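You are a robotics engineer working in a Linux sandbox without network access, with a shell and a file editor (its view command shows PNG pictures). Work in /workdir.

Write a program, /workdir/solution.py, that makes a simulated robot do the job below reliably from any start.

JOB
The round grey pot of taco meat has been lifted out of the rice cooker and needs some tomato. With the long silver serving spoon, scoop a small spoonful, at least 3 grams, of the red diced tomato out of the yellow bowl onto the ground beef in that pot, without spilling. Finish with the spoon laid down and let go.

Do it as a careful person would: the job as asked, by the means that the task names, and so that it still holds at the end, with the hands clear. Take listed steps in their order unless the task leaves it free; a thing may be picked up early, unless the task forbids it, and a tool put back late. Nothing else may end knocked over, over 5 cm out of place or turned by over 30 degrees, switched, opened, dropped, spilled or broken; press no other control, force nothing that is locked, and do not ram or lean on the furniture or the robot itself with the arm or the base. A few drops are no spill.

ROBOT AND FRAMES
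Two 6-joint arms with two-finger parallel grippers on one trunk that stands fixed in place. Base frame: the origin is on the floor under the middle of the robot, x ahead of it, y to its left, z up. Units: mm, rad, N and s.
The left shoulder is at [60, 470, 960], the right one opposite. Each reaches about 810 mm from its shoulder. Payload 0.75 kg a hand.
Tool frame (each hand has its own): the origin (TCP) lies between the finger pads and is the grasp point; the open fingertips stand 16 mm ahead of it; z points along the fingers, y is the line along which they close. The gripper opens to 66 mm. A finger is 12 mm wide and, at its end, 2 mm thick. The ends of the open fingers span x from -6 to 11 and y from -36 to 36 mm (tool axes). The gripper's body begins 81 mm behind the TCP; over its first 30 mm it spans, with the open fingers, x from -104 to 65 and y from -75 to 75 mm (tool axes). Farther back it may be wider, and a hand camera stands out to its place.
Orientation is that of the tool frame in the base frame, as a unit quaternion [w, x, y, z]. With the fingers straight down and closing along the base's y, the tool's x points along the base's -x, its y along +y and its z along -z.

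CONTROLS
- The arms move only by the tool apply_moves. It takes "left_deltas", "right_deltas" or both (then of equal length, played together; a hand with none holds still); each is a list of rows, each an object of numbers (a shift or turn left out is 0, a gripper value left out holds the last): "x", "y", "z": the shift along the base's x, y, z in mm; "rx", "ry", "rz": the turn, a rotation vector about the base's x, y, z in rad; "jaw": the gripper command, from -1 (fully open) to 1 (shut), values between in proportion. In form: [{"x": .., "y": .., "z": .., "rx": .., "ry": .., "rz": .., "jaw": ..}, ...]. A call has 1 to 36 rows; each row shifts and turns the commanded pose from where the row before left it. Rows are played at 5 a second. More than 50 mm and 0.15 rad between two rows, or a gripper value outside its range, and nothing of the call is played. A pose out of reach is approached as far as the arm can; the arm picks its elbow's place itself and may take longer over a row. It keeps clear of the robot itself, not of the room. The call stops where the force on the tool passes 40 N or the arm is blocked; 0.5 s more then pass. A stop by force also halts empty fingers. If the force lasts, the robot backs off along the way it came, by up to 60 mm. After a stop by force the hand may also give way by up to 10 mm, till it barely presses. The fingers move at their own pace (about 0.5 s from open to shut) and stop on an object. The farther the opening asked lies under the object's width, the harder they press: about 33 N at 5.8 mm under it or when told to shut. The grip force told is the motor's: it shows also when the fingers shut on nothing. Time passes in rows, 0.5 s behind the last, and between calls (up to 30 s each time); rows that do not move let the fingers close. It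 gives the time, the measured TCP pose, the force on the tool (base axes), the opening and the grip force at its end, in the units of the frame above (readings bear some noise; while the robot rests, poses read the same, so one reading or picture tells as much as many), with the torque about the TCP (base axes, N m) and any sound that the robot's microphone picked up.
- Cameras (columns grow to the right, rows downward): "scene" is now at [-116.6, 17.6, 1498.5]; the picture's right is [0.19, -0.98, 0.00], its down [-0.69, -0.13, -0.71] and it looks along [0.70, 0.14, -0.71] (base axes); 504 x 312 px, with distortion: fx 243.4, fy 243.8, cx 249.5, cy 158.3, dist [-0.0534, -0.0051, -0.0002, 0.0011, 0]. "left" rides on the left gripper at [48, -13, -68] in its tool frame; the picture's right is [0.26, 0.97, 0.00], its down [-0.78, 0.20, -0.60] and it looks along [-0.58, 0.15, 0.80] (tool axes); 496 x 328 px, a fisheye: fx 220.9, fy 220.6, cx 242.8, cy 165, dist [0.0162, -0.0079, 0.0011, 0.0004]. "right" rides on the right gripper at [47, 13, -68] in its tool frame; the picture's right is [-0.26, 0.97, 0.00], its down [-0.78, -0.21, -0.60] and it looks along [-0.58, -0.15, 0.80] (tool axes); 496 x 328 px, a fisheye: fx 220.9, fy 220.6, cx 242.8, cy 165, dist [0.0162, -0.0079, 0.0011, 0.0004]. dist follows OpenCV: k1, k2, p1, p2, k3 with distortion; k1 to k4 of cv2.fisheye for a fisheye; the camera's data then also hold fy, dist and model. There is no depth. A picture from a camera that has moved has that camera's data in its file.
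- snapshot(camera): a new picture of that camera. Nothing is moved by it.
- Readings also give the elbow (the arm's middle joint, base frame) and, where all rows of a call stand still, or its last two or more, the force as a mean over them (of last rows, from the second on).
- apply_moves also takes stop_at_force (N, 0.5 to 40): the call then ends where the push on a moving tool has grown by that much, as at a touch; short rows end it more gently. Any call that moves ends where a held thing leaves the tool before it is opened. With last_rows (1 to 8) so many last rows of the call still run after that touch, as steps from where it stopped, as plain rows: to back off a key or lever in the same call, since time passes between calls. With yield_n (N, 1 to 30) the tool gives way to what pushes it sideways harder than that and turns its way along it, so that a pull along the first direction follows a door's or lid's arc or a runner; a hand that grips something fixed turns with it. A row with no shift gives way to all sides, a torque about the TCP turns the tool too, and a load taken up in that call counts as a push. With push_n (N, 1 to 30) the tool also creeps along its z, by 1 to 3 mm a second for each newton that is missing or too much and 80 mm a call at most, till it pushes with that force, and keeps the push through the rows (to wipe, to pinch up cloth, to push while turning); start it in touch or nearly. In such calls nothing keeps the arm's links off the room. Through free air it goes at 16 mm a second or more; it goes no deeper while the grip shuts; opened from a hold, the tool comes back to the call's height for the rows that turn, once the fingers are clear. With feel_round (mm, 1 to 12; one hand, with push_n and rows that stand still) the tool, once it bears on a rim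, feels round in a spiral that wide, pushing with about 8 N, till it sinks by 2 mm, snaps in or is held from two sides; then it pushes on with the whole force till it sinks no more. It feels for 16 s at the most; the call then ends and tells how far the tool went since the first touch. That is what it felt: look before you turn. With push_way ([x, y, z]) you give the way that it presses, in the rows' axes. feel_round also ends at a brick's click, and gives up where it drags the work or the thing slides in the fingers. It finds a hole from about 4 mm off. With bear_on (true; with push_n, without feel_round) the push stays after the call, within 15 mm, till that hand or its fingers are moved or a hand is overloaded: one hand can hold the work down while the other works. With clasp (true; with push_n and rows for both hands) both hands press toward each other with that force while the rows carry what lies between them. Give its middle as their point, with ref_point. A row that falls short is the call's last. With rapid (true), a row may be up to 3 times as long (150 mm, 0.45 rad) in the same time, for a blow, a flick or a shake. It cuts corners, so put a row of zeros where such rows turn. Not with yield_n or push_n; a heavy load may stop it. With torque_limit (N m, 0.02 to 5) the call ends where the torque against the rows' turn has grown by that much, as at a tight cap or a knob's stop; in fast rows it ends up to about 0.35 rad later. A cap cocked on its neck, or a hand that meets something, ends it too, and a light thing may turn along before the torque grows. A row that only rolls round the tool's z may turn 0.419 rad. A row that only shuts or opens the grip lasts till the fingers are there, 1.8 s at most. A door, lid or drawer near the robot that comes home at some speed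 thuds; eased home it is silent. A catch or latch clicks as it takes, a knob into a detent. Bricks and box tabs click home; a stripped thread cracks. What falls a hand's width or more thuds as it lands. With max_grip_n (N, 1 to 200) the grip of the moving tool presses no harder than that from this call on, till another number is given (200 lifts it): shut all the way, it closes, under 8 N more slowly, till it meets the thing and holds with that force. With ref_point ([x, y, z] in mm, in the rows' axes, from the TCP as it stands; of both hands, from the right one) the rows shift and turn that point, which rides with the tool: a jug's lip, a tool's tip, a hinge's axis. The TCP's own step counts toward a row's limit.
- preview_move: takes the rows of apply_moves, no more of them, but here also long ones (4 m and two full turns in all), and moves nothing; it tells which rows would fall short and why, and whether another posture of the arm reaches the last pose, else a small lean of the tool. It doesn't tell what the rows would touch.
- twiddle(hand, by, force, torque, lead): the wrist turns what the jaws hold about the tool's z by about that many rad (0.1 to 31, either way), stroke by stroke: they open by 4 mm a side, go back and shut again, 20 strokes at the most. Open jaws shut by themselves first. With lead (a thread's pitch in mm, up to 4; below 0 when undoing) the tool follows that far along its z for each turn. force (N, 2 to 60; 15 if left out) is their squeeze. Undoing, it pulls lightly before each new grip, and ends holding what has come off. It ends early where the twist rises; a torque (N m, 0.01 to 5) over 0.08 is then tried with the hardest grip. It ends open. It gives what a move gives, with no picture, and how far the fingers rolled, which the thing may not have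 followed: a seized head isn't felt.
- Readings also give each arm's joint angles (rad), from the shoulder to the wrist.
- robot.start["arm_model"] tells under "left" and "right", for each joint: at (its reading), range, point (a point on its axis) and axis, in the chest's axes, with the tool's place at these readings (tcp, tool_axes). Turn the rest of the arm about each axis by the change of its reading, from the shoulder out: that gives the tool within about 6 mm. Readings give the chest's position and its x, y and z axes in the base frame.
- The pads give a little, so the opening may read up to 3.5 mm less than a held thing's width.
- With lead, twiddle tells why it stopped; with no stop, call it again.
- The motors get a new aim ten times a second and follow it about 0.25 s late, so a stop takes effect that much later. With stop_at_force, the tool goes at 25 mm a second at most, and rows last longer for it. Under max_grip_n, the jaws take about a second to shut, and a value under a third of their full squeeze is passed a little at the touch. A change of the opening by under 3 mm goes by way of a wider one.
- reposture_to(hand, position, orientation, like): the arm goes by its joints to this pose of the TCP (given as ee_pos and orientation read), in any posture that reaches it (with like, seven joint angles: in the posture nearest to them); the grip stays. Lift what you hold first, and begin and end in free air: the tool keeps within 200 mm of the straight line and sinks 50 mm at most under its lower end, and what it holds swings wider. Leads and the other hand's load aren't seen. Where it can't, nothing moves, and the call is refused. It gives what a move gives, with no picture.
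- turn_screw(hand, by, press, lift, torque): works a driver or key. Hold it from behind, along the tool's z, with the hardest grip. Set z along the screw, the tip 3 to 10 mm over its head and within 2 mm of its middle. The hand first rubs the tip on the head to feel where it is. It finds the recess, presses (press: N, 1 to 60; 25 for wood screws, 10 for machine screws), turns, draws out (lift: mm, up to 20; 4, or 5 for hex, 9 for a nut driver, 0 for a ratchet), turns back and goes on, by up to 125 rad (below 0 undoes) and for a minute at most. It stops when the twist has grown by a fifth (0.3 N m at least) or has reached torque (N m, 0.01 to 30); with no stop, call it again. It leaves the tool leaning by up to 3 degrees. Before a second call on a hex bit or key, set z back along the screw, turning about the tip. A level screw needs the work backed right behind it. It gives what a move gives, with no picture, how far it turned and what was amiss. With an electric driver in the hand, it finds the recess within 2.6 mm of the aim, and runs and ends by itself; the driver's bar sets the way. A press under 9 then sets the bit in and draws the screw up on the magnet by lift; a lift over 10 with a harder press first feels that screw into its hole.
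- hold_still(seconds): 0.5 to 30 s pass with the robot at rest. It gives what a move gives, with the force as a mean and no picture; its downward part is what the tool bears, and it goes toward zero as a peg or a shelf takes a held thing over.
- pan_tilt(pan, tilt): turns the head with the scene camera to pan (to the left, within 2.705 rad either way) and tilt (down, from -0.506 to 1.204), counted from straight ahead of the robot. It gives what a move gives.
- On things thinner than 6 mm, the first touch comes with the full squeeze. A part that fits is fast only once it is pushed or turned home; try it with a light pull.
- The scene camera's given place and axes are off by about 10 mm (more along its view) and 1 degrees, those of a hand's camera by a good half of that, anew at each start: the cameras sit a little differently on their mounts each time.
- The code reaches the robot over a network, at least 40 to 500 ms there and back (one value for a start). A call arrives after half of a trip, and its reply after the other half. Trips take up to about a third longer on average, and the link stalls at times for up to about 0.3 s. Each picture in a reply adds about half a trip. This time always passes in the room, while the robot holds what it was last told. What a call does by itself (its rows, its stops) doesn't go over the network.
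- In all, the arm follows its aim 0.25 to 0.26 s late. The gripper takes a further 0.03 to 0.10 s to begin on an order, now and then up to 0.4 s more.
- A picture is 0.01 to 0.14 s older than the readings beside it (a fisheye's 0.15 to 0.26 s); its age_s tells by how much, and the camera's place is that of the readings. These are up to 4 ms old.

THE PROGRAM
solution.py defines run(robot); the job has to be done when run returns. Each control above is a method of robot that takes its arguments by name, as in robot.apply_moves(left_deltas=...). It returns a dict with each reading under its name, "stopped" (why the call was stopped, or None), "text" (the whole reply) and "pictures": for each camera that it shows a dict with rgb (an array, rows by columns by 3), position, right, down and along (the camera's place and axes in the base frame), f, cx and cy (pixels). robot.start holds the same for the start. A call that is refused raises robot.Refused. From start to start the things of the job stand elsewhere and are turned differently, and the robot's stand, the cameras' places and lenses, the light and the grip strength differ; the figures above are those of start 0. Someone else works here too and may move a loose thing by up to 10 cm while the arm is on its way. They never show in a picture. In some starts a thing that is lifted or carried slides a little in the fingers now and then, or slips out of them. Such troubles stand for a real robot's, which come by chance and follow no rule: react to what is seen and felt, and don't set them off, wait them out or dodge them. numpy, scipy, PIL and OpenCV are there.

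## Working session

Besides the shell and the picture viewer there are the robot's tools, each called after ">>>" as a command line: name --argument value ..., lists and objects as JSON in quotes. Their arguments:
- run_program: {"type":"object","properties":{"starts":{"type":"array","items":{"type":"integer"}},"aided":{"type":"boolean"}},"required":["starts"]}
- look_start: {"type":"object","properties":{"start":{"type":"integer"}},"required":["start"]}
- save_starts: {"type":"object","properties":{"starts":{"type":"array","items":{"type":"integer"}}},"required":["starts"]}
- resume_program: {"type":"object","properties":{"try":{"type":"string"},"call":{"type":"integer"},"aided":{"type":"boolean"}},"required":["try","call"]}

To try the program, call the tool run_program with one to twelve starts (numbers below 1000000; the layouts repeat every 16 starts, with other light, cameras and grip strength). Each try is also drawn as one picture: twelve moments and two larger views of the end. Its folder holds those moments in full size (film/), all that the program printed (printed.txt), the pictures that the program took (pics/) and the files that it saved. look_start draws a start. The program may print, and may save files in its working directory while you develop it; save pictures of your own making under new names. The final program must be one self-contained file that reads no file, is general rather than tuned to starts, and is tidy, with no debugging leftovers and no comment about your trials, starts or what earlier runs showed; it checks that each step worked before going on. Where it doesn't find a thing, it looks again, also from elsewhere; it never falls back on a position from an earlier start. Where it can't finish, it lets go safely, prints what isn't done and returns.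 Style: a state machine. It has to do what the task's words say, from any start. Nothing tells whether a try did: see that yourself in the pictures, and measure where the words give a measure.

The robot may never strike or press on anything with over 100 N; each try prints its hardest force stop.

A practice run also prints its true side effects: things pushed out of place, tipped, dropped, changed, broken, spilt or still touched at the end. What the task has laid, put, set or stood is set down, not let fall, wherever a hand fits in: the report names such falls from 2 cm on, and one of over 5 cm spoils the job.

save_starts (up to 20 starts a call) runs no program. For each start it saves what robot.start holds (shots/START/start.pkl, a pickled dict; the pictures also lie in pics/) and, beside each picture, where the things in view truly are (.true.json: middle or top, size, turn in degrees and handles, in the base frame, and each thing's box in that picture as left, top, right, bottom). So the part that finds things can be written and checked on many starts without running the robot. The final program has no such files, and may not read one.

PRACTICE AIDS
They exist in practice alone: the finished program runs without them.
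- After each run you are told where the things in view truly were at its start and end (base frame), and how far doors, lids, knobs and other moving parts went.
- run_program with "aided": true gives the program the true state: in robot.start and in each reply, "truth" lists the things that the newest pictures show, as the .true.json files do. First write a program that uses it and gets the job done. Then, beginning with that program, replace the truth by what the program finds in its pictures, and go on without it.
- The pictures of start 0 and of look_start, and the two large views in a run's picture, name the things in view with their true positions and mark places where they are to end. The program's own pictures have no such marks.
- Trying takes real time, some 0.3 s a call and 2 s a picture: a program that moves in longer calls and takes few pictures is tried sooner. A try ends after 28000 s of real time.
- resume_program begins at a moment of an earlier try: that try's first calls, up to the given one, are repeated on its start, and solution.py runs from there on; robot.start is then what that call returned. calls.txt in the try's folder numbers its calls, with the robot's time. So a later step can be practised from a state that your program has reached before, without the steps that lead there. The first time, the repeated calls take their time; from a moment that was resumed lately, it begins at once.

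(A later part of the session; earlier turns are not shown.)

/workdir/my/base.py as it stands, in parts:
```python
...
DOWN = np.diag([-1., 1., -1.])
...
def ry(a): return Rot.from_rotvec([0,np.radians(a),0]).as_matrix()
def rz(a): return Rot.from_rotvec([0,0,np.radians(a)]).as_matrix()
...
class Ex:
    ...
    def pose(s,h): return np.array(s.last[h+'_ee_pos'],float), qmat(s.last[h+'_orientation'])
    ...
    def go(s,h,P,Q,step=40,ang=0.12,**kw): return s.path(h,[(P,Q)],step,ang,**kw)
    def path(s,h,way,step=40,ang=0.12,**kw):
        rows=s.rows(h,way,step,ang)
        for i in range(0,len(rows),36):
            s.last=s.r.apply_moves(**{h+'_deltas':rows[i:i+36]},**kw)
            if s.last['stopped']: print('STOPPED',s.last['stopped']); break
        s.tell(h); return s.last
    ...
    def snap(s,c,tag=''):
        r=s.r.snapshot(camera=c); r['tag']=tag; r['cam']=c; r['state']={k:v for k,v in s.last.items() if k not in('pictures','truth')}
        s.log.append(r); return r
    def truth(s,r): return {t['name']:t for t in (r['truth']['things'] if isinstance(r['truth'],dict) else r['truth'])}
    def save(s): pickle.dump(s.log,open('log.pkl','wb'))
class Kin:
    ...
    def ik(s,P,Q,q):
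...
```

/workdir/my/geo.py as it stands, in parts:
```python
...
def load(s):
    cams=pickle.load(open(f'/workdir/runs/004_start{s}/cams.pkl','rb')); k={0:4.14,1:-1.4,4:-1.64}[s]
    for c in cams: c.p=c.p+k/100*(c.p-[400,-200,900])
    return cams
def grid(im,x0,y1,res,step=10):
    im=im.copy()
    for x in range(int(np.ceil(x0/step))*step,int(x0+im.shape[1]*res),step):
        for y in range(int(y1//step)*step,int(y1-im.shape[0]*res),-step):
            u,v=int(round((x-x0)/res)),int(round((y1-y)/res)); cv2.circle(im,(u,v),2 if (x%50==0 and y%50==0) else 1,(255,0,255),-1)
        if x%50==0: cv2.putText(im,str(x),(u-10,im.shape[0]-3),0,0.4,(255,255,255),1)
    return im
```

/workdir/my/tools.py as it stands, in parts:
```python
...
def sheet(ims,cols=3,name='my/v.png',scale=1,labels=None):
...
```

View /workdir/my/v.png

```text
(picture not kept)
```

```bash
cd /workdir && cat > my/e4.py <<'EOF'
def att(h,a): return rz(h)@ry(a-90)@DOWN
def views(sp,b,pot):
    def back(p,h,d,z): return np.array([p[0]-d*np.cos(np.radians(h)),p[1]-d*np.sin(np.radians(h)),z])
    def az(p): return np.degrees(np.arctan2(p[1]+470,p[0]-60))
    return [(back(sp,75,90,1075),att(75,72)),(back(b,az(b)+10,90,1075),att(az(b)+10,75)),(back(pot,az(pot),170,1130),att(az(pot),68)),
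            (back(sp,-25,100,1075),att(-25,70)),(back(sp,0,30,1070),att(0,100)),(back(sp,0,45,985),att(0,100)),(back(sp,0,40,960),att(0,65)),(back(sp,0,35,945),att(0,42))]
def run(robot):
    e=Ex(robot); k=Kin(robot.start,'right')
    e.go('left',[300,400,1150],DOWN)
    e.go('right',[300,-400,1150],DOWN)
    e.last=robot.pan_tilt(pan=-0.15,tilt=0.75)
    e.last=robot.hold_still(seconds=0.5)
    T=e.truth(e.snap('scene'))
    sp=np.array(T['serving spoon']['centre']); b=np.array(T['tomato bowl']['centre']); pot=np.array(T['inner pot']['centre'])
    e.snap('right')
    for P,Q in views(sp,b,pot):
        q,err=k.ik(P,Q,e.last['right_joint angles'])
        if err>1: print('skip',P); continue
        r=e.go('right',P,Q)
        if 'reach' in r['text'] or r['stopped']: print('short'); e.cmd['right']=e.pose('right')
        e.last=robot.hold_still(seconds=0.5)
        e.snap('right')['cmd']=e.cmd['right']
    e.save()
EOF
cat my/base.py my/e4.py > solution.py
```

```text
(no output)
```

>>> run_program --starts '[2,3,5,6,7,9,13,15]' --aided true

```text
start 2: the program ran to its end; ended at 31 s after 30 calls; force stops 0; side effects: none; picture: runs/006_start2/film.png
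truly, at the start (base frame, mm): serving spoon middle [390.0, -143.0, 910.0], turned 0.0 degrees; tomato bowl middle [570.0, -180.0, 926.0], turned -90.0 degrees; inner pot middle [545.0, 43.0, 962.0], turned 5.0 degrees; small bowl middle [620.0, 445.0, 920.0], turned -90.0 degrees; taco shell middle [652.0, 573.0, 932.0], turned 4.0 degrees; taco shell middle [652.0, 645.0, 932.0], turned 1.0 degrees; taco platter middle [652.0, 645.0, 907.0], turned -89.0 degrees; utensil drawer middle [496.0, 406.0, 742.0], slid to 0.0 (shut 0.0, open 340.0); taco shell middle [652.0, 717.0, 932.0], turned -2.0 degrees
truly, at the end (base frame, mm): serving spoon middle [390.0, -143.0, 910.0], turned 0.0 degrees; tomato bowl middle [570.0, -180.0, 926.0], turned -90.0 degrees; inner pot middle [545.0, 43.0, 962.0], turned 5.0 degrees; linen drawer middle [496.0, -16.0, 742.0], slid to 0.0 (shut 0.0, open 340.0); packet drawer middle [496.0, -439.0, 742.0], slid to 0.0 (shut 0.0, open 340.0); small bowl middle [620.0, 445.0, 920.0], turned -90.0 degrees; cooking spoon middle [705.0, -365.0, 915.0], turned 68.0 degrees; lid release button middle [735.0, 30.0, 1028.0], slid to -0.0 (shut 0.0, open 4.0)
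truly, parts that move: utensil drawer slides from 0 (shut) to 340 (open) mm: 0 at the start, 0 to 0 on the way, 0 at the end; packet drawer slides from 0 (shut) to 340 (open) mm: 0 at the start, 0 to 0 on the way, 0 at the end; linen drawer slides from 0 (shut) to 340 (open) mm: 0 at the start, 0 to 0 on the way, 0 at the end; lid release button slides from 0 (shut) to 4 (open) mm: -0 at the start, -0 to -0 on the way, -0 at the end; cook button slides from 0 (shut) to 2 (open) mm: -0 at the start, -0 to -0 on the way, -0 at the end; warm button slides from 0 (shut) to 2 (open) mm: -0 at the start, -0 to -0 on the way, -0 at the end

start 3: the program ran to its end; ended at 38 s after 30 calls; force stops 0; side effects: none; picture: runs/006_start3/film.png
truly, at the start (base frame, mm): serving spoon middle [340.0, -143.0, 910.0], turned 0.0 degrees; tomato bowl middle [520.0, -180.0, 926.0], turned -90.0 degrees; inner pot middle [506.0, 5.0, 962.0], turned 175.0 degrees; cooking spoon middle [655.0, -365.0, 915.0], turned 68.0 degrees; lid release button middle [685.0, 30.0, 1028.0], slid to -0.0 (shut 0.0, open 4.0); black air fryer plug middle [540.0, -638.0, 1062.0], turned 180.0 degrees; linen drawer middle [446.0, -16.0, 742.0], slid to 0.0 (shut 0.0, open 340.0); packet drawer middle [446.0, -439.0, 742.0], slid to 0.0 (shut 0.0, open 340.0)
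truly, at the end (base frame, mm): serving spoon middle [340.0, -143.0, 910.0], turned 0.0 degrees; tomato bowl middle [520.0, -180.0, 926.0], turned -90.0 degrees; inner pot middle [506.0, 5.0, 962.0], turned 175.0 degrees; linen drawer middle [446.0, -16.0, 742.0], slid to 0.0 (shut 0.0, open 340.0); small bowl middle [570.0, 445.0, 920.0], turned -90.0 degrees; packet drawer middle [446.0, -439.0, 742.0], slid to 0.0 (shut 0.0, open 340.0); cooking spoon middle [655.0, -365.0, 915.0], turned 68.0 degrees; taco shell middle [602.0, 573.0, 932.0], turned 4.0 degrees; lid release button middle [685.0, 30.0, 1028.0], slid to -0.0 (shut 0.0, open 4.0); utensil drawer middle [446.0, 406.0, 742.0], slid to 0.0 (shut 0.0, open 340.0)
truly, parts that move: lid release button slides from 0 (shut) to 4 (open) mm: -0 at the start, -0 to -0 on the way, -0 at the end; linen drawer slides from 0 (shut) to 340 (open) mm: 0 at the start, 0 to 0 on the way, 0 at the end; packet drawer slides from 0 (shut) to 340 (open) mm: 0 at the start, 0 to 0 on the way, 0 at the end; utensil drawer slides from 0 (shut) to 340 (open) mm: 0 at the start, 0 to 0 on the way, 0 at the end; warm button slides from 0 (shut) to 2 (open) mm: -0 at the start, -0 to -0 on the way, -0 at the end; cook button slides from 0 (shut) to 2 (open) mm: -0 at the start, -0 to -0 on the way, -0 at the end

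start 5: the program ran to its end; ended at 40 s after 30 calls; force stops 0; side effects: none; picture: runs/006_start5/film.png
truly, at the start (base frame, mm): serving spoon middle [440.0, -143.0, 910.0], turned 0.0 degrees; tomato bowl middle [620.0, -180.0, 926.0], turned -90.0 degrees; inner pot middle [612.0, 15.0, 962.0], turned 178.0 degrees
truly, at the end (base frame, mm): serving spoon middle [440.0, -143.0, 910.0], turned 0.0 degrees; tomato bowl middle [620.0, -180.0, 926.0], turned -90.0 degrees; inner pot middle [612.0, 15.0, 962.0], turned 178.0 degrees; linen drawer middle [546.0, -16.0, 742.0], slid to 0.0 (shut 0.0, open 340.0); packet drawer middle [546.0, -439.0, 742.0], slid to 0.0 (shut 0.0, open 340.0); lid release button middle [785.0, 30.0, 1028.0], slid to -0.0 (shut 0.0, open 4.0); cooking spoon middle [755.0, -365.0, 915.0], turned 68.0 degrees; small bowl middle [670.0, 445.0, 920.0], turned -90.0 degrees
truly, parts that move: packet drawer slides from 0 (shut) to 340 (open) mm: 0 at the start, 0 to 0 on the way, 0 at the end; linen drawer slides from 0 (shut) to 340 (open) mm: 0 at the start, 0 to 0 on the way, 0 at the end; lid release button slides from 0 (shut) to 4 (open) mm: -0 at the start, -0 to -0 on the way, -0 at the end; cook button slides from 0 (shut) to 2 (open) mm: -0 at the start, -0 to -0 on the way, -0 at the end; warm button slides from 0 (shut) to 2 (open) mm: -0 at the start, -0 to -0 on the way, -0 at the end

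start 6: the program ran to its end; ended at 32 s after 30 calls; force stops 0; side effects: none; picture: runs/006_start6/film.png
truly, at the start (base frame, mm): serving spoon middle [390.0, -193.0, 910.0], turned 0.0 degrees; tomato bowl middle [570.0, -230.0, 926.0], turned -90.0 degrees; inner pot middle [550.0, -30.0, 962.0], turned 172.0 degrees; cooking spoon middle [705.0, -415.0, 915.0], turned 68.0 degrees; black air fryer plug middle [590.0, -688.0, 1062.0], turned 180.0 degrees; packet drawer middle [496.0, -489.0, 742.0], slid to 0.0 (shut 0.0, open 340.0)
truly, at the end (base frame, mm): serving spoon middle [390.0, -193.0, 910.0], turned 0.0 degrees; tomato bowl middle [570.0, -230.0, 926.0], turned -90.0 degrees; inner pot middle [550.0, -30.0, 962.0], turned 172.0 degrees; linen drawer middle [496.0, -66.0, 742.0], slid to 0.0 (shut 0.0, open 340.0); packet drawer middle [496.0, -489.0, 742.0], slid to 0.0 (shut 0.0, open 340.0); small bowl middle [620.0, 395.0, 920.0], turned -90.0 degrees; cooking spoon middle [705.0, -415.0, 915.0], turned 68.0 degrees; lid release button middle [735.0, -20.0, 1028.0], slid to -0.0 (shut 0.0, open 4.0); taco shell middle [652.0, 523.0, 932.0], turned 4.0 degrees
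truly, parts that move: packet drawer slides from 0 (shut) to 340 (open) mm: 0 at the start, 0 to 0 on the way, 0 at the end; linen drawer slides from 0 (shut) to 340 (open) mm: 0 at the start, 0 to 0 on the way, 0 at the end; lid release button slides from 0 (shut) to 4 (open) mm: -0 at the start, -0 to -0 on the way, -0 at the end; cook button slides from 0 (shut) to 2 (open) mm: -0 at the start, -0 to -0 on the way, -0 at the end; warm button slides from 0 (shut) to 2 (open) mm: -0 at the start, -0 to -0 on the way, -0 at the end

start 7: the program ran to its end; ended at 33 s after 30 calls; force stops 0; side effects: none; picture: runs/006_start7/film.png
truly, at the start (base frame, mm): serving spoon middle [340.0, -143.0, 910.0], turned 0.0 degrees; tomato bowl middle [520.0, -180.0, 926.0], turned -90.0 degrees; inner pot middle [506.0, 5.0, 962.0], turned 93.0 degrees; cooking spoon middle [655.0, -365.0, 915.0], turned 68.0 degrees; lid release button middle [685.0, 30.0, 1028.0], slid to -0.0 (shut 0.0, open 4.0); black air fryer plug middle [540.0, -638.0, 1062.0], turned 180.0 degrees; linen drawer middle [446.0, -16.0, 742.0], slid to 0.0 (shut 0.0, open 340.0); packet drawer middle [446.0, -439.0, 742.0], slid to 0.0 (shut 0.0, open 340.0); cook button middle [710.0, -121.0, 963.0], slid to -0.0 (shut 0.0, open 2.0)
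truly, at the end (base frame, mm): serving spoon middle [340.0, -143.0, 910.0], turned 0.0 degrees; tomato bowl middle [520.0, -180.0, 926.0], turned -90.0 degrees; inner pot middle [506.0, 5.0, 962.0], turned 93.0 degrees; linen drawer middle [446.0, -16.0, 742.0], slid to 0.0 (shut 0.0, open 340.0); small bowl middle [570.0, 445.0, 920.0], turned -90.0 degrees; packet drawer middle [446.0, -439.0, 742.0], slid to 0.0 (shut 0.0, open 340.0); taco shell middle [602.0, 573.0, 932.0], turned 4.0 degrees; lid release button middle [685.0, 30.0, 1028.0], slid to -0.0 (shut 0.0, open 4.0); cooking spoon middle [655.0, -365.0, 915.0], turned 68.0 degrees; utensil drawer middle [446.0, 406.0, 742.0], slid to 0.0 (shut 0.0, open 340.0); taco shell middle [602.0, 645.0, 932.0], turned 1.0 degrees
truly, parts that move: lid release button slides from 0 (shut) to 4 (open) mm: -0 at the start, -0 to -0 on the way, -0 at the end; linen drawer slides from 0 (shut) to 340 (open) mm: 0 at the start, 0 to 0 on the way, 0 at the end; packet drawer slides from 0 (shut) to 340 (open) mm: 0 at the start, 0 to 0 on the way, 0 at the end; cook button slides from 0 (shut) to 2 (open) mm: -0 at the start, -0 to -0 on the way, -0 at the end; utensil drawer slides from 0 (shut) to 340 (open) mm: 0 at the start, 0 to 0 on the way, 0 at the end; warm button slides from 0 (shut) to 2 (open) mm: -0 at the start, -0 to -0 on the way, -0 at the end

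start 9: the program ran to its end; ended at 33 s after 27 calls; force stops 0; side effects: none; picture: runs/006_start9/film.png
truly, at the start (base frame, mm): serving spoon middle [440.0, -143.0, 910.0], turned 0.0 degrees; tomato bowl middle [620.0, -180.0, 926.0], turned -90.0 degrees; inner pot middle [604.0, 61.0, 962.0], turned 86.0 degrees
truly, at the end (base frame, mm): serving spoon middle [440.0, -143.0, 910.0], turned 0.0 degrees; tomato bowl middle [620.0, -180.0, 926.0], turned -90.0 degrees; inner pot middle [604.0, 61.0, 962.0], turned 86.0 degrees; linen drawer middle [546.0, -16.0, 742.0], slid to 0.0 (shut 0.0, open 340.0); packet drawer middle [546.0, -439.0, 742.0], slid to 0.0 (shut 0.0, open 340.0); cooking spoon middle [755.0, -365.0, 915.0], turned 68.0 degrees; lid release button middle [785.0, 30.0, 1028.0], slid to -0.0 (shut 0.0, open 4.0); small bowl middle [670.0, 445.0, 920.0], turned -90.0 degrees
truly, parts that move: packet drawer slides from 0 (shut) to 340 (open) mm: 0 at the start, 0 to 0 on the way, 0 at the end; linen drawer slides from 0 (shut) to 340 (open) mm: 0 at the start, 0 to 0 on the way, 0 at the end; lid release button slides from 0 (shut) to 4 (open) mm: -0 at the start, -0 to -0 on the way, -0 at the end; cook button slides from 0 (shut) to 2 (open) mm: -0 at the start, -0 to -0 on the way, -0 at the end; warm button slides from 0 (shut) to 2 (open) mm: -0 at the start, -0 to -0 on the way, -0 at the end
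skip [ 482.3  -57.7 1130. ]

start 13: the program ran to its end; ended at 31 s after 30 calls; force stops 0; side effects: none; picture: runs/006_start13/film.png
truly, at the start (base frame, mm): serving spoon middle [340.0, -143.0, 910.0], turned 0.0 degrees; tomato bowl middle [520.0, -180.0, 926.0], turned -90.0 degrees; inner pot middle [510.0, 31.0, 962.0], turned 89.0 degrees; lid release button middle [685.0, 30.0, 1028.0], slid to -0.0 (shut 0.0, open 4.0); linen drawer middle [446.0, -16.0, 742.0], slid to 0.0 (shut 0.0, open 340.0)
truly, at the end (base frame, mm): serving spoon middle [340.0, -143.0, 910.0], turned 0.0 degrees; tomato bowl middle [520.0, -180.0, 926.0], turned -90.0 degrees; inner pot middle [510.0, 31.0, 962.0], turned 89.0 degrees; linen drawer middle [446.0, -16.0, 742.0], slid to 0.0 (shut 0.0, open 340.0); small bowl middle [570.0, 445.0, 920.0], turned -90.0 degrees; packet drawer middle [446.0, -439.0, 742.0], slid to 0.0 (shut 0.0, open 340.0); taco shell middle [602.0, 573.0, 932.0], turned 4.0 degrees; lid release button middle [685.0, 30.0, 1028.0], slid to -0.0 (shut 0.0, open 4.0); utensil drawer middle [446.0, 406.0, 742.0], slid to 0.0 (shut 0.0, open 340.0); cooking spoon middle [655.0, -365.0, 915.0], turned 68.0 degrees
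truly, parts that move: lid release button slides from 0 (shut) to 4 (open) mm: -0 at the start, -0 to -0 on the way, -0 at the end; linen drawer slides from 0 (shut) to 340 (open) mm: 0 at the start, 0 to 0 on the way, 0 at the end; utensil drawer slides from 0 (shut) to 340 (open) mm: 0 at the start, 0 to 0 on the way, 0 at the end; packet drawer slides from 0 (shut) to 340 (open) mm: 0 at the start, 0 to 0 on the way, 0 at the end; cook button slides from 0 (shut) to 2 (open) mm: -0 at the start, -0 to -0 on the way, -0 at the end; warm button slides from 0 (shut) to 2 (open) mm: -0 at the start, -0 to -0 on the way, -0 at the end

start 15: the program ran to its end; ended at 31 s after 30 calls; force stops 0; side effects: none; picture: runs/006_start15/film.png
truly, at the start (base frame, mm): serving spoon middle [390.0, -193.0, 910.0], turned 0.0 degrees; tomato bowl middle [570.0, -230.0, 926.0], turned -90.0 degrees; inner pot middle [561.0, -33.0, 962.0], turned 2.0 degrees; black air fryer plug middle [590.0, -688.0, 1062.0], turned 180.0 degrees; cooking spoon middle [705.0, -415.0, 915.0], turned 68.0 degrees; packet drawer middle [496.0, -489.0, 742.0], slid to 0.0 (shut 0.0, open 340.0)
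truly, at the end (base frame, mm): serving spoon middle [390.0, -193.0, 910.0], turned 0.0 degrees; tomato bowl middle [570.0, -230.0, 926.0], turned -90.0 degrees; inner pot middle [561.0, -33.0, 962.0], turned 2.0 degrees; linen drawer middle [496.0, -66.0, 742.0], slid to 0.0 (shut 0.0, open 340.0); packet drawer middle [496.0, -489.0, 742.0], slid to 0.0 (shut 0.0, open 340.0); small bowl middle [620.0, 395.0, 920.0], turned -90.0 degrees; lid release button middle [735.0, -20.0, 1028.0], slid to -0.0 (shut 0.0, open 4.0); cooking spoon middle [705.0, -415.0, 915.0], turned 68.0 degrees; taco shell middle [652.0, 523.0, 932.0], turned 4.0 degrees
truly, parts that move: packet drawer slides from 0 (shut) to 340 (open) mm: 0 at the start, 0 to 0 on the way, 0 at the end; linen drawer slides from 0 (shut) to 340 (open) mm: 0 at the start, 0 to 0 on the way, 0 at the end; lid release button slides from 0 (shut) to 4 (open) mm: -0 at the start, -0 to -0 on the way, -0 at the end; cook button slides from 0 (shut) to 2 (open) mm: -0 at the start, -0 to -0 on the way, -0 at the end; warm button slides from 0 (shut) to 2 (open) mm: -0 at the start, -0 to -0 on the way, -0 at the end
```

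```bash
cd /workdir
python3 -c "
import sys; sys.path.insert(0,'my')
from tools import *
ims=[]
for s in (2,3,5,6,7,9,13,15):
    L=pickle.load(open(f'runs/006_start{s}/log.pkl','rb'))
    ims.append(L[0]['pictures']['scene']['rgb'][70:280,130:380])
sheet(ims,4,scale=1.5)
L=pickle.load(open(f'runs/006_start3/log.pkl','rb'))
sheet([r['pictures']['right']['rgb'] for r in L[1:]],3,name='my/v2.png')
"
```

```text
(no output)
```

View /workdir/my/v.png

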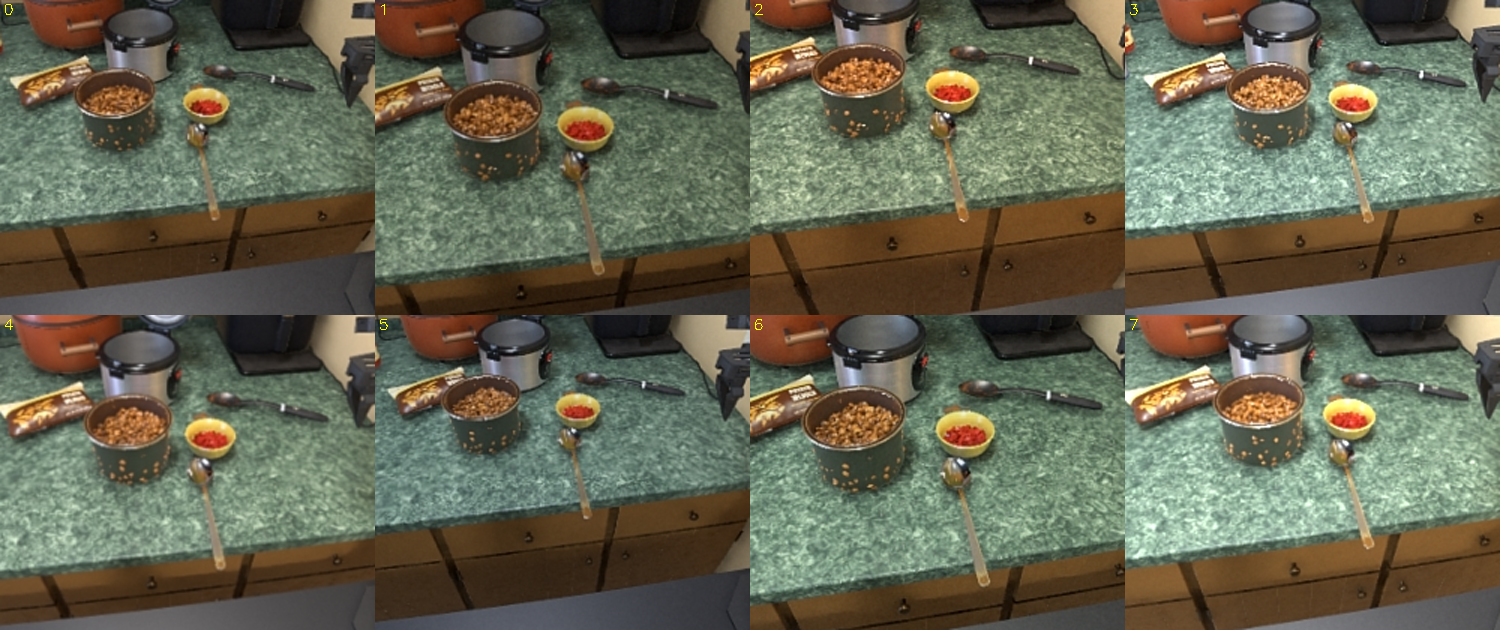

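View /workdir/my/v2.png

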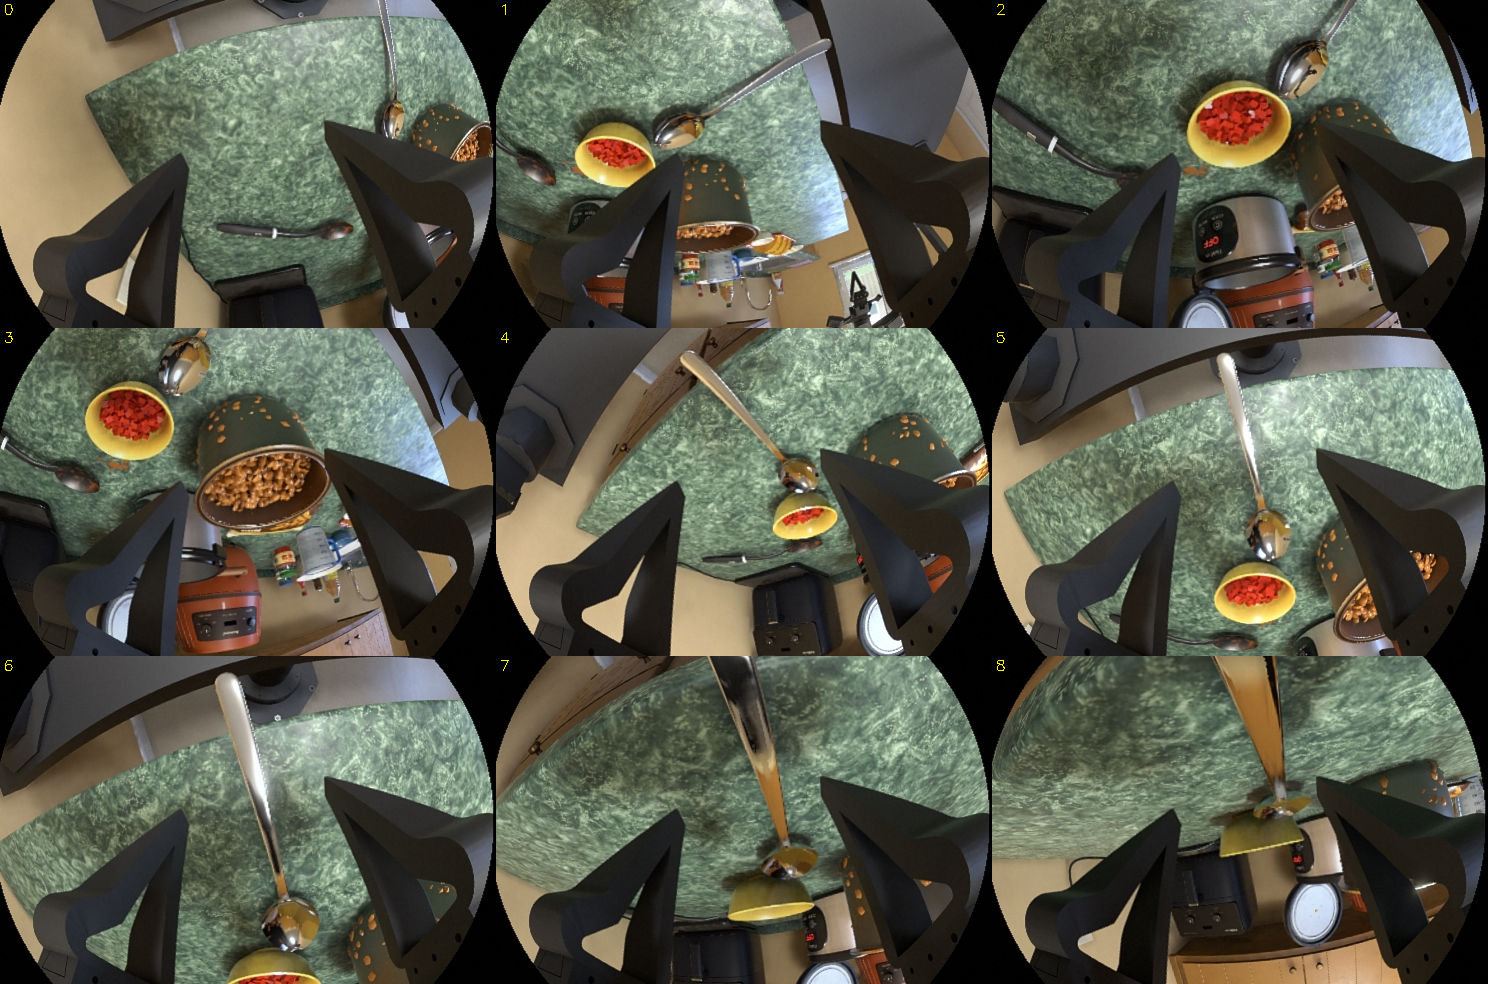

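```bash
mkdir -p /workdir/src && cd /workdir && cat > src/a_head.py <<'EOF'
"""Spoon diced tomato from the yellow bowl onto the beef in the pot.

A state machine for the right arm.  It first calibrates the arm and the cameras on the pattern of the
counter, then takes the spoon, scoops, tips the spoonful into the pot and lays the spoon down again.
Lengths are in mm; angles are in degrees, except for joint angles and rotation vectors (rad).
"""
import cv2
import numpy as np
from scipy.interpolate import PchipInterpolator
from scipy.ndimage import map_coordinates
from scipy.optimize import least_squares
from scipy.spatial.transform import Rotation

COUNTER_Z = 900.0
BOWL_RADIUS, BOWL_HEIGHT = 57.0, 50.0
POT_RADIUS, POT_HEIGHT = 94.0, 123.0

# The spoon as it lies: x runs from the end of the handle to the tip, z is up from the counter.
SPOON_LENGTH, NECK, HEAD_MIDDLE = 268.0, 187.0, 224.0
SPOON_X = [0, 3, 9, 20, 40, 60, 86, 136, 156, 171, 186, 190, 197, 208, 222, 236, 250, 260, 266, 268]
SPOON_Z = [-1, -1, -1, -.7, 1, 3.3, 7, 16, 19, 20.5, 19.3, 19, 19, 18.5, 18, 18, 17.5, 17, 17, 17]
SPOON_HALF_WIDTH = [2, 6, 8.5, 8.6, 8.5, 8, 7.2, 5.3, 4.6, 4.4, 5, 12, 20, 26.5, 28.5, 26.5, 20, 12.5, 6, 1]

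HAND_CAMERA_PLACE = np.array([47.5, 12.6, -67.9])
EOF
cat > src/b_geom.py <<'EOF'


# ---------------------------------------------------------------------------------------- geometry

def turn(rotation_vector):
    pose = np.eye(4)
    pose[:3, :3] = cv2.Rodrigues(np.asarray(rotation_vector, float))[0]
    return pose


def shift(x=0.0, y=0.0, z=0.0):
    pose = np.eye(4)
    pose[:3, 3] = x, y, z
    return pose


def attitude(heading=0.0, dip=0.0, roll=0.0):
    """A frame whose x axis has this heading, dips under the horizontal by dip and is rolled about itself."""
    heading, dip, roll = np.radians([heading, dip, roll])
    return turn([0, 0, heading]) @ turn([0, dip, 0]) @ turn([roll, 0, 0])


def hand_attitude(heading, dip):
    """The tool's axes with the fingers pointing that way, closing level, and the camera on the underside."""
    return attitude(heading, dip + 90)


def nudge(six):
    """A small motion given as a shift and a rotation vector in degrees."""
    return shift(*six[:3]) @ turn(np.radians(six[3:]))


def carry(pose, points):
    return np.asarray(points, float) @ pose[:3, :3].T + pose[:3, 3]


def difference(goal, start):
    """The shift and the rotation vector, in base axes, that lead from one pose to another."""
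    return goal[:3, 3] - start[:3, 3], Rotation.from_matrix(goal[:3, :3] @ start[:3, :3].T).as_rotvec()


def between(start, goal, step, turn_step):
    """Evenly spaced poses after start, up to and with goal."""
    way, spin = difference(goal, start)
    count = int(max(np.linalg.norm(way) / step, np.degrees(np.linalg.norm(spin)) / turn_step)) + 1
    origin = start[:3, 3]
    return [shift(*(origin + way * t)) @ turn(spin * t) @ shift(*-origin) @ start
            for t in np.arange(1, count + 1) / count]


def heading_of(vector):
    return np.degrees(np.arctan2(vector[1], vector[0]))


def circle(centre, radius, z, count=72):
    angles = np.arange(count) * 2 * np.pi / count
    return np.c_[centre[0] + radius * np.cos(angles), centre[1] + radius * np.sin(angles), np.full(count, z)]


def ramp(value, low, high):
    return np.clip((value - low) / (high - low), 0, 1)


def climb(score, start, steps, halvings=5):
    """Pattern search for a local maximum; gives its place and its score."""
    best, top = np.array(start, float), score(np.array(start, float))
    moves = np.vstack([np.diag(steps), -np.diag(steps)]).astype(float)
    for _ in range(halvings):
        for _ in range(12):
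            scores = [score(best + move) for move in moves]
            if max(scores) <= top:
                break
            best, top = best + moves[np.argmax(scores)], max(scores)
        moves /= 2
    return best, top


class Kinematics:
    """One arm as the robot's model describes it; q holds the angles of its six moving joints."""
    LEVER = 200.0

    def __init__(self, start, side):
        model = start["arm_model"][side]
        limits = np.array(model["range"])
        self.moving = np.flatnonzero(limits[:, 1] > limits[:, 0])
        self.low, self.high = (limits[self.moving] + [0.07, -0.07]).T
        self.low[2] = 0.4  # keeps the elbow bent
        self.rest = np.array(model["at"])[self.moving]
        self.points = np.array(model["point"])[self.moving] + start["chest position"]
        axes = np.array(model["axis"])[self.moving]
        self.axes = axes / np.linalg.norm(axes, axis=1, keepdims=True)
        tool_axes = Rotation.from_matrix(np.array(model["tool_axes"]).T).as_rotvec()
        self.tool = shift(*np.add(model["tcp"], start["chest position"])) @ turn(tool_axes)
        self.shoulder = self.points[1]

    def links(self, q):
        pose, poses = np.eye(4), []
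        for point, axis, angle in zip(self.points, self.axes, q - self.rest):
            joint = turn(axis * angle)
            joint[:3, 3] = point - joint[:3, :3] @ point
            pose = pose @ joint
            poses.append(pose)
        return np.array(poses)

    def pose(self, q):
        return self.links(q)[-1] @ self.tool

    def solve(self, goal, q, limited=True):
        """The joint angles near q that give this pose, or None."""
        for _ in range(40):
            links = self.links(q)
            pose = links[-1] @ self.tool
            way, spin = difference(goal, pose)
            error = np.r_[way, self.LEVER * spin]
            if np.linalg.norm(error) < 0.05:
                return q
            axes = np.einsum("nij,nj->ni", links[:, :3, :3], self.axes)
            points = np.einsum("nij,nj->ni", links[:, :3, :3], self.points) + links[:, :3, 3]
            jacobian = np.hstack([np.cross(axes, pose[:3, 3] - points), self.LEVER * axes]).T
            step = jacobian.T @ np.linalg.solve(jacobian @ jacobian.T + 4 * np.eye(6), error)
            q = q + step * min(1.0, 0.3 / np.abs(step).max())
            if limited:
                q = np.clip(q, self.low, self.high)
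        return None if limited else q
EOF
cat > src/c_view.py <<'EOF'


# ---------------------------------------------------------------------------------------- pictures

class Grid:
    """A level raster in the base frame; its rows run along y and its columns along x."""

    def __init__(self, centre, reach, cell):
        self.cell = cell
        line = np.arange(-reach, reach + cell / 2, cell)
        self.x, self.y = np.meshgrid(centre[0] + line, centre[1] + line)

    def at(self, z):
        return np.dstack([self.x, self.y, np.full_like(self.x, z, float)])

    def place(self, column, row):
        return np.array([self.x[0, 0] + column * self.cell, self.y[0, 0] + row * self.cell])


class View:
    """A picture with its lens, the camera's pose and maps of the colours that matter here."""

    def __init__(self, picture, q=None):
        self.q = q
        self.rgb = np.asarray(picture["rgb"], np.float32)
        axes = Rotation.from_matrix(np.array([picture["right"], picture["down"], picture["along"]]).T)
        self.given_pose = self.pose = shift(*picture["position"]) @ turn(axes.as_rotvec())
        self.focal = np.array([picture["f"], picture.get("fy", picture["f"])])
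        self.centre = np.array([picture["cx"], picture["cy"]])
        self.dist = np.array(picture.get("dist", np.zeros(5)), float)
        self.fisheye = picture.get("model") == "fisheye"

        logs = np.log(cv2.GaussianBlur(self.rgb, (0, 0), 0.6) + 12)
        self.light = logs.mean(axis=2)
        redness, yellowness = logs[..., 0] - logs[..., 1], logs[..., 1] - logs[..., 2]
        green = (cv2.blur(redness, (5, 5)) < -0.05) & (cv2.blur(yellowness - redness, (5, 5)) > 0.12)
        self.counter = (green & (self.light > np.log(50))).astype(np.float32)
        counter_tone = np.median(redness[self.counter > 0]) if self.counter.any() else -0.2
        self.not_counter = ramp(redness - counter_tone, 0.04, 0.17)
        self.tomato = ramp(redness, 0.65, 0.9) * ramp(redness - yellowness, 0.35, 0.6)
        self.yellow = ramp(yellowness, 0.3, 0.55) * ramp(redness, 0.5, 0.35) * ramp(redness, -0.12, -0.02)
        self.brown = ramp(redness, 0.08, 0.25) * ramp(redness - yellowness, 0.5, 0.25)

    def project(self, points):
        x, y, z = np.moveaxis(carry(np.linalg.inv(self.pose), points), -1, 0)
        k = self.dist
        if self.fisheye:
            radius = np.hypot(x, y) + 1e-9
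            angle = np.arctan2(radius, z)
            gain = angle * np.polyval([*k[3::-1], 1], angle ** 2) / radius
            u, v, seen = x * gain, y * gain, angle < 1.05
        else:
            x, y = x / np.maximum(z, 1), y / np.maximum(z, 1)
            square = x * x + y * y
            gain = np.polyval([k[4], k[1], k[0], 1], square)
            u = x * gain + 2 * k[2] * x * y + k[3] * (square + 2 * x * x)
            v = y * gain + 2 * k[3] * x * y + k[2] * (square + 2 * y * y)
            seen = square < 2.5
        return np.where(seen[..., None], np.stack([u, v], -1) * self.focal + self.centre, -9.0)

    def sample(self, layer, points):
        """The values of one of the maps where these points appear; zero outside the picture."""
        pixels = self.project(points)
        return map_coordinates(layer, [pixels[..., 1], pixels[..., 0]], order=1)


class Calibration:
    """The errors of the joint readings and of the cameras' mounts.

    They are chosen so that the pattern of the counter coincides in all pictures.
    """
    # Six joints, the hand camera's mount, the scene camera's mount, the arm's height over the counter.
    SPREAD = np.r_[1.5, .4, .4, 3, 1.5, 2, 6, 6, 8, .6, .6, .6, 12, 12, 20, 1.2, 1.2, 1.2, 10]

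    def __init__(self, kinematics, tool_pose, hand_view):
        self.kinematics = kinematics
        self.errors = np.zeros(len(self.SPREAD))
        self.mount = np.linalg.inv(tool_pose) @ hand_view.given_pose
        self.mount[:3, 3] = HAND_CAMERA_PLACE

    def tool_pose(self, q):
        return shift(z=self.errors[18]) @ self.kinematics.pose(q + np.radians(self.errors[:6]))

    def joints_for(self, tool_pose, near):
        """The joint readings at which the tool truly has this pose, or None."""
        offsets = np.radians(self.errors[:6])
        q = self.kinematics.solve(shift(z=-self.errors[18]) @ tool_pose, near + offsets)
        return None if q is None else q - offsets

    def camera_pose(self, view):
        if view.q is None:
            return view.given_pose @ nudge(self.errors[12:18])
        return self.tool_pose(view.q) @ self.mount @ nudge(self.errors[6:12])

    def fit(self, views, centre):
        """Fits the errors to these views of the counter round centre; tells whether they then agree."""
        for cell, search, tolerance in ((3.0, 18, 3.0), (2.0, 6, 1.0), (1.5, 3, 0.5)):
            pairs, rays = self._match(views, Grid(centre, 390, cell), search)
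            if len(pairs) < 60:
                return False

            def residuals(errors):
                self.errors = errors
                gaps = self._gaps(views, pairs, rays) / tolerance
                square = (gaps ** 2).sum(axis=1, keepdims=True) + 1e-12
                return np.r_[(gaps * np.sqrt(np.log1p(square) / square)).ravel(), errors / self.SPREAD]

            self.errors = least_squares(residuals, self.errors, x_scale=self.SPREAD, max_nfev=40, ftol=1e-5).x
            for view in views:
                view.pose = self.camera_pose(view)
        agreeing = pairs[np.linalg.norm(self._gaps(views, pairs, rays), axis=1) < 1.5]
        return len(agreeing) > 0.7 * len(pairs) and np.bincount(agreeing.ravel(), minlength=len(views)).min() > 8

    def _gaps(self, views, pairs, rays):
        poses = np.array([self.camera_pose(view) for view in views])[pairs]
        ways, eyes = np.einsum("npij,npj->npi", poses[..., :3, :3], rays), poses[..., :3, 3]
        spots = eyes[..., :2] + ways[..., :2] * (COUNTER_Z - eyes[..., 2:]) / ways[..., 2:]
        return spots[:, 0] - spots[:, 1]

    @staticmethod
    def _match(views, grid, search):
        """Patches of the counter found in two views: the views' numbers and the ray in each camera's axes."""
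        half = int(27 / grid.cell)
        plane, patterns, usable = grid.at(COUNTER_Z), [], []
        for view in views:
            light = view.sample(view.light, plane)
            patterns.append(cv2.GaussianBlur(light, (0, 0), 0.8) - cv2.GaussianBlur(light, (0, 0), 9 / grid.cell))
            eye = view.pose[:3, 3]
            steep = np.hypot(grid.x - eye[0], grid.y - eye[1]) < 2.2 * (eye[2] - COUNTER_Z)
            usable.append(steep & (cv2.blur(view.sample(view.counter, plane), (2 * half + 3,) * 2) > 0.97))
        pairs, rays = [], []
        wide = half + search
        for row in range(wide, len(plane) - wide, half):
            for column in range(wide, len(plane) - wide, half):
                seen = [i for i in range(len(views)) if usable[i][row, column]]
                for a, b in zip(seen, np.roll(seen, 1) if len(seen) > 2 else seen[1:]):
                    patch = patterns[a][row - half:row + half + 1, column - half:column + half + 1]
                    area = patterns[b][row - wide:row + wide + 1, column - wide:column + wide + 1]
                    fit = cv2.matchTemplate(area, patch, cv2.TM_CCOEFF_NORMED)
                    _, peak, _, (u, v) = cv2.minMaxLoc(fit)
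                    if peak < 0.55 or not (0 < u < 2 * search and 0 < v < 2 * search):
                        continue
                    du, dv = ((after - before) / (4 * peak - 2 * before - 2 * after + 1e-9)
                              for before, after in (fit[v, [u - 1, u + 1]], fit[[v - 1, v + 1], u]))
                    spots = grid.place(column, row), grid.place(column + u + du - search, row + v + dv - search)
                    pairs.append((a, b))
                    rays.append([carry(np.linalg.inv(views[i].pose), [*spot, COUNTER_Z])
                                 for i, spot in zip((a, b), spots)])
        return np.array(pairs), np.array(rays)
EOF
cat > my/off.py <<'EOF'
import sys,glob,pickle,time,json,os
sys.path.insert(0,'/workdir/my')
from tools import sheet
for f in sorted(glob.glob('/workdir/src/*.py')): exec(compile(open(f).read(),f,'exec'))
np.set_printoptions(precision=1,suppress=True,linewidth=200)
def rpose(st,h='right'):
    w,x,y,z=st[h+'_orientation']; return shift(*st[h+'_ee_pos'])@turn(Rotation.from_quat([x,y,z,w]).as_rotvec())
def load_old(d,s):
    S=pickle.load(open(f'/workdir/shots/{s}/start.pkl','rb')); L=pickle.load(open(f'/workdir/runs/{d}_start{s}/log.pkl','rb'))
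    k=Kinematics(S,'right'); cal=Calibration(k,rpose(S),View(S['pictures']['right'])); V=[]
    for r in L:
        q=k.solve(rpose(r['state']),np.array(r['state']['right_joint angles'])[k.moving],False) if r['cam']=='right' else None
        v=View(r['pictures'][r['cam']],q); v.pose=cal.camera_pose(v); V.append(v)
    T={t['name']:t for t in json.load(open(f'/workdir/shots/{s}/pics/000_scene.true.json'))['things']}
    return k,cal,V,T,L
EOF
cat > my/t2.py <<'EOF'
from off import *
for s in (2,3,5,6,7,9,13,15):
    k,cal,V,T,L=load_old('006',s); t=time.time()
    ok=cal.fit(V[:-3],T['serving spoon']['centre']); t=time.time()-t; e1=cal.errors.copy(); P1=[cal.tool_pose(v.q) for v in V[1:]]
    pairs,rays=cal._match(V[:-3],Grid(T['serving spoon']['centre'],390,1.5),3); g=np.linalg.norm(cal._gaps(V[:-3],pairs,rays),axis=1)
    for v in V: v.pose=cal.camera_pose(v)
    ok2=cal.fit(V[:-1],T['serving spoon']['centre']); P2=[cal.tool_pose(v.q) for v in V[1:]]
    print(s,ok,ok2,round(t,1),np.bincount(pairs.ravel()),np.percentile(g,[50,90])); print('  ',e1); print('  ',cal.errors, (P1[-1]-P2[-1])[:3,3])
    for v in V: v.pose=cal.camera_pose(v)
    pickle.dump(cal.errors,open(f'/workdir/runs/006_start{s}/err.pkl','wb'))
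EOF
python3 my/t2.py
```

```text
2 True False 2.5 [266 179  82  49  41 120  81] [0.4 1.4]
   [-0.8  0.1  0.1  3.2 -0.7  0.5  0.1  8.1 -2.3  0.1  0.2  0.2 -8.  -0.9 -0.6 -0.4  0.  -1.4  1.9]
   [-0.9  0.1  0.   3.2 -0.6  0.5  0.1  7.9 -2.3  0.1  0.2  0.2 -7.8 -0.7 -0.4 -0.3  0.  -1.3  1.8] [-0.2  0.1 -0.1]
3 True True 2.1 [349 246 158 117 101 157 176] [0.4 1.2]
   [-1.4 -0.3 -0.2  4.1  1.4 -0.9 -4.8 -4.2 -3.9 -0.2  0.2  0.1 -1.3  9.5 -8.5  1.8  0.3 -0.7 -2.5]
   [-1.3 -0.3 -0.1  4.1  1.2 -0.9 -4.9 -3.8 -4.  -0.1  0.2  0.1 -1.5  9.4 -8.8  1.9  0.3 -0.7 -2.1] [0.2 0.1 0.1]
5 True True 2.3 [309 156 159  82  82 122 134] [0.5 2. ]
   [ 1.2  0.7 -0.5 -3.4  0.8  1.4  2.2  3.2 -1.9 -0.3 -0.4 -0.2  0.7 -9.7 24.5 -0.3  0.4 -0.6  2.4]
   [ 1.2  0.5 -0.2 -3.4  0.7  1.4  1.8  3.3 -2.2 -0.4 -0.4 -0.2  1.2 -9.4 23.3 -0.3  0.3 -0.5  2.1] [0.5 0.7 0.3]
6 True True 2.1 [308 224 126  67  79 129 135] [0.4 1.3]
   [-0.9  0.1 -0.3  1.   1.1  3.2 -2.  -2.3 -5.2 -0.4 -0.3  0.1  3.3  6.8  9.4  0.2 -0.2 -0.2 -2.1]
   [-0.9  0.  -0.2  1.   1.   3.2 -2.  -2.1 -5.3 -0.4 -0.3  0.1  3.5  6.7  9.5  0.2 -0.2 -0.2 -1.9] [0.2 0.2 0.2]
7 True True 2.2 [306 183 115  80  84 151 133] [0.4 1.1]
   [ -0.3  -0.3  -0.1  -0.5  -0.3  -1.3   2.4  -0.8 -11.   -0.1  -0.1  -0.2  -0.1  -2.4  20.    0.5   0.1  -1.1  -1.8]
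   [ -0.3  -0.3  -0.2  -0.5  -0.3  -1.2   2.5  -1.  -11.   -0.2  -0.1  -0.2  -0.2  -2.2  20.1   0.5   0.1  -1.1  -1.9] [-0.  -0.2 -0.1]
9 True True 2.7 [336 216 117 101 151 149] [0.4 1.4]
   [-0.3  0.   0.4  2.4 -1.8  1.   4.9 -0.3 -1.   0.1  0.2  0.2 -2.3 -4.6 14.6 -0.3 -0.7 -0.4  3.8]
   [-0.3 -0.1  0.5  2.4 -1.8  1.1  4.5 -0.4 -1.2  0.1  0.2  0.2 -1.5 -4.4 13.5 -0.3 -0.7 -0.3  3.3] [ 0.   0.5 -0.2]
13 True True 2.5 [319 169 127  88  65 140 174] [0.3 0.9]
   [ 1.2  0.1 -0.  -4.  -1.8  1.2  4.5 -2.7  3.4 -0.   0.3  0.3  1.4 -0.5 10.1  0.5 -0.1  1.  -0.7]
   [ 1.2  0.1  0.  -4.  -1.8  1.2  4.4 -2.9  3.4 -0.   0.3  0.3  1.8 -0.4 10.4  0.5 -0.1  1.  -0.7] [-0.   0.2  0.2]
15 True True 2.0 [318 240 134  96  73 133 148] [0.4 1. ]
   [ 1.1  0.3  0.2 -1.5 -2.1  0.1  1.5 -0.4 -6.  -1.3 -0.1 -0.1 -2.2 -4.6  9.5  0.1  0.5 -0.3  2.5]
   [ 1.1  0.3  0.2 -1.5 -2.   0.1  1.5 -0.7 -5.8 -1.3 -0.1 -0.1 -1.9 -4.5  9.8  0.1  0.5 -0.2  2.2] [-0.2  0.1 -0. ]
```

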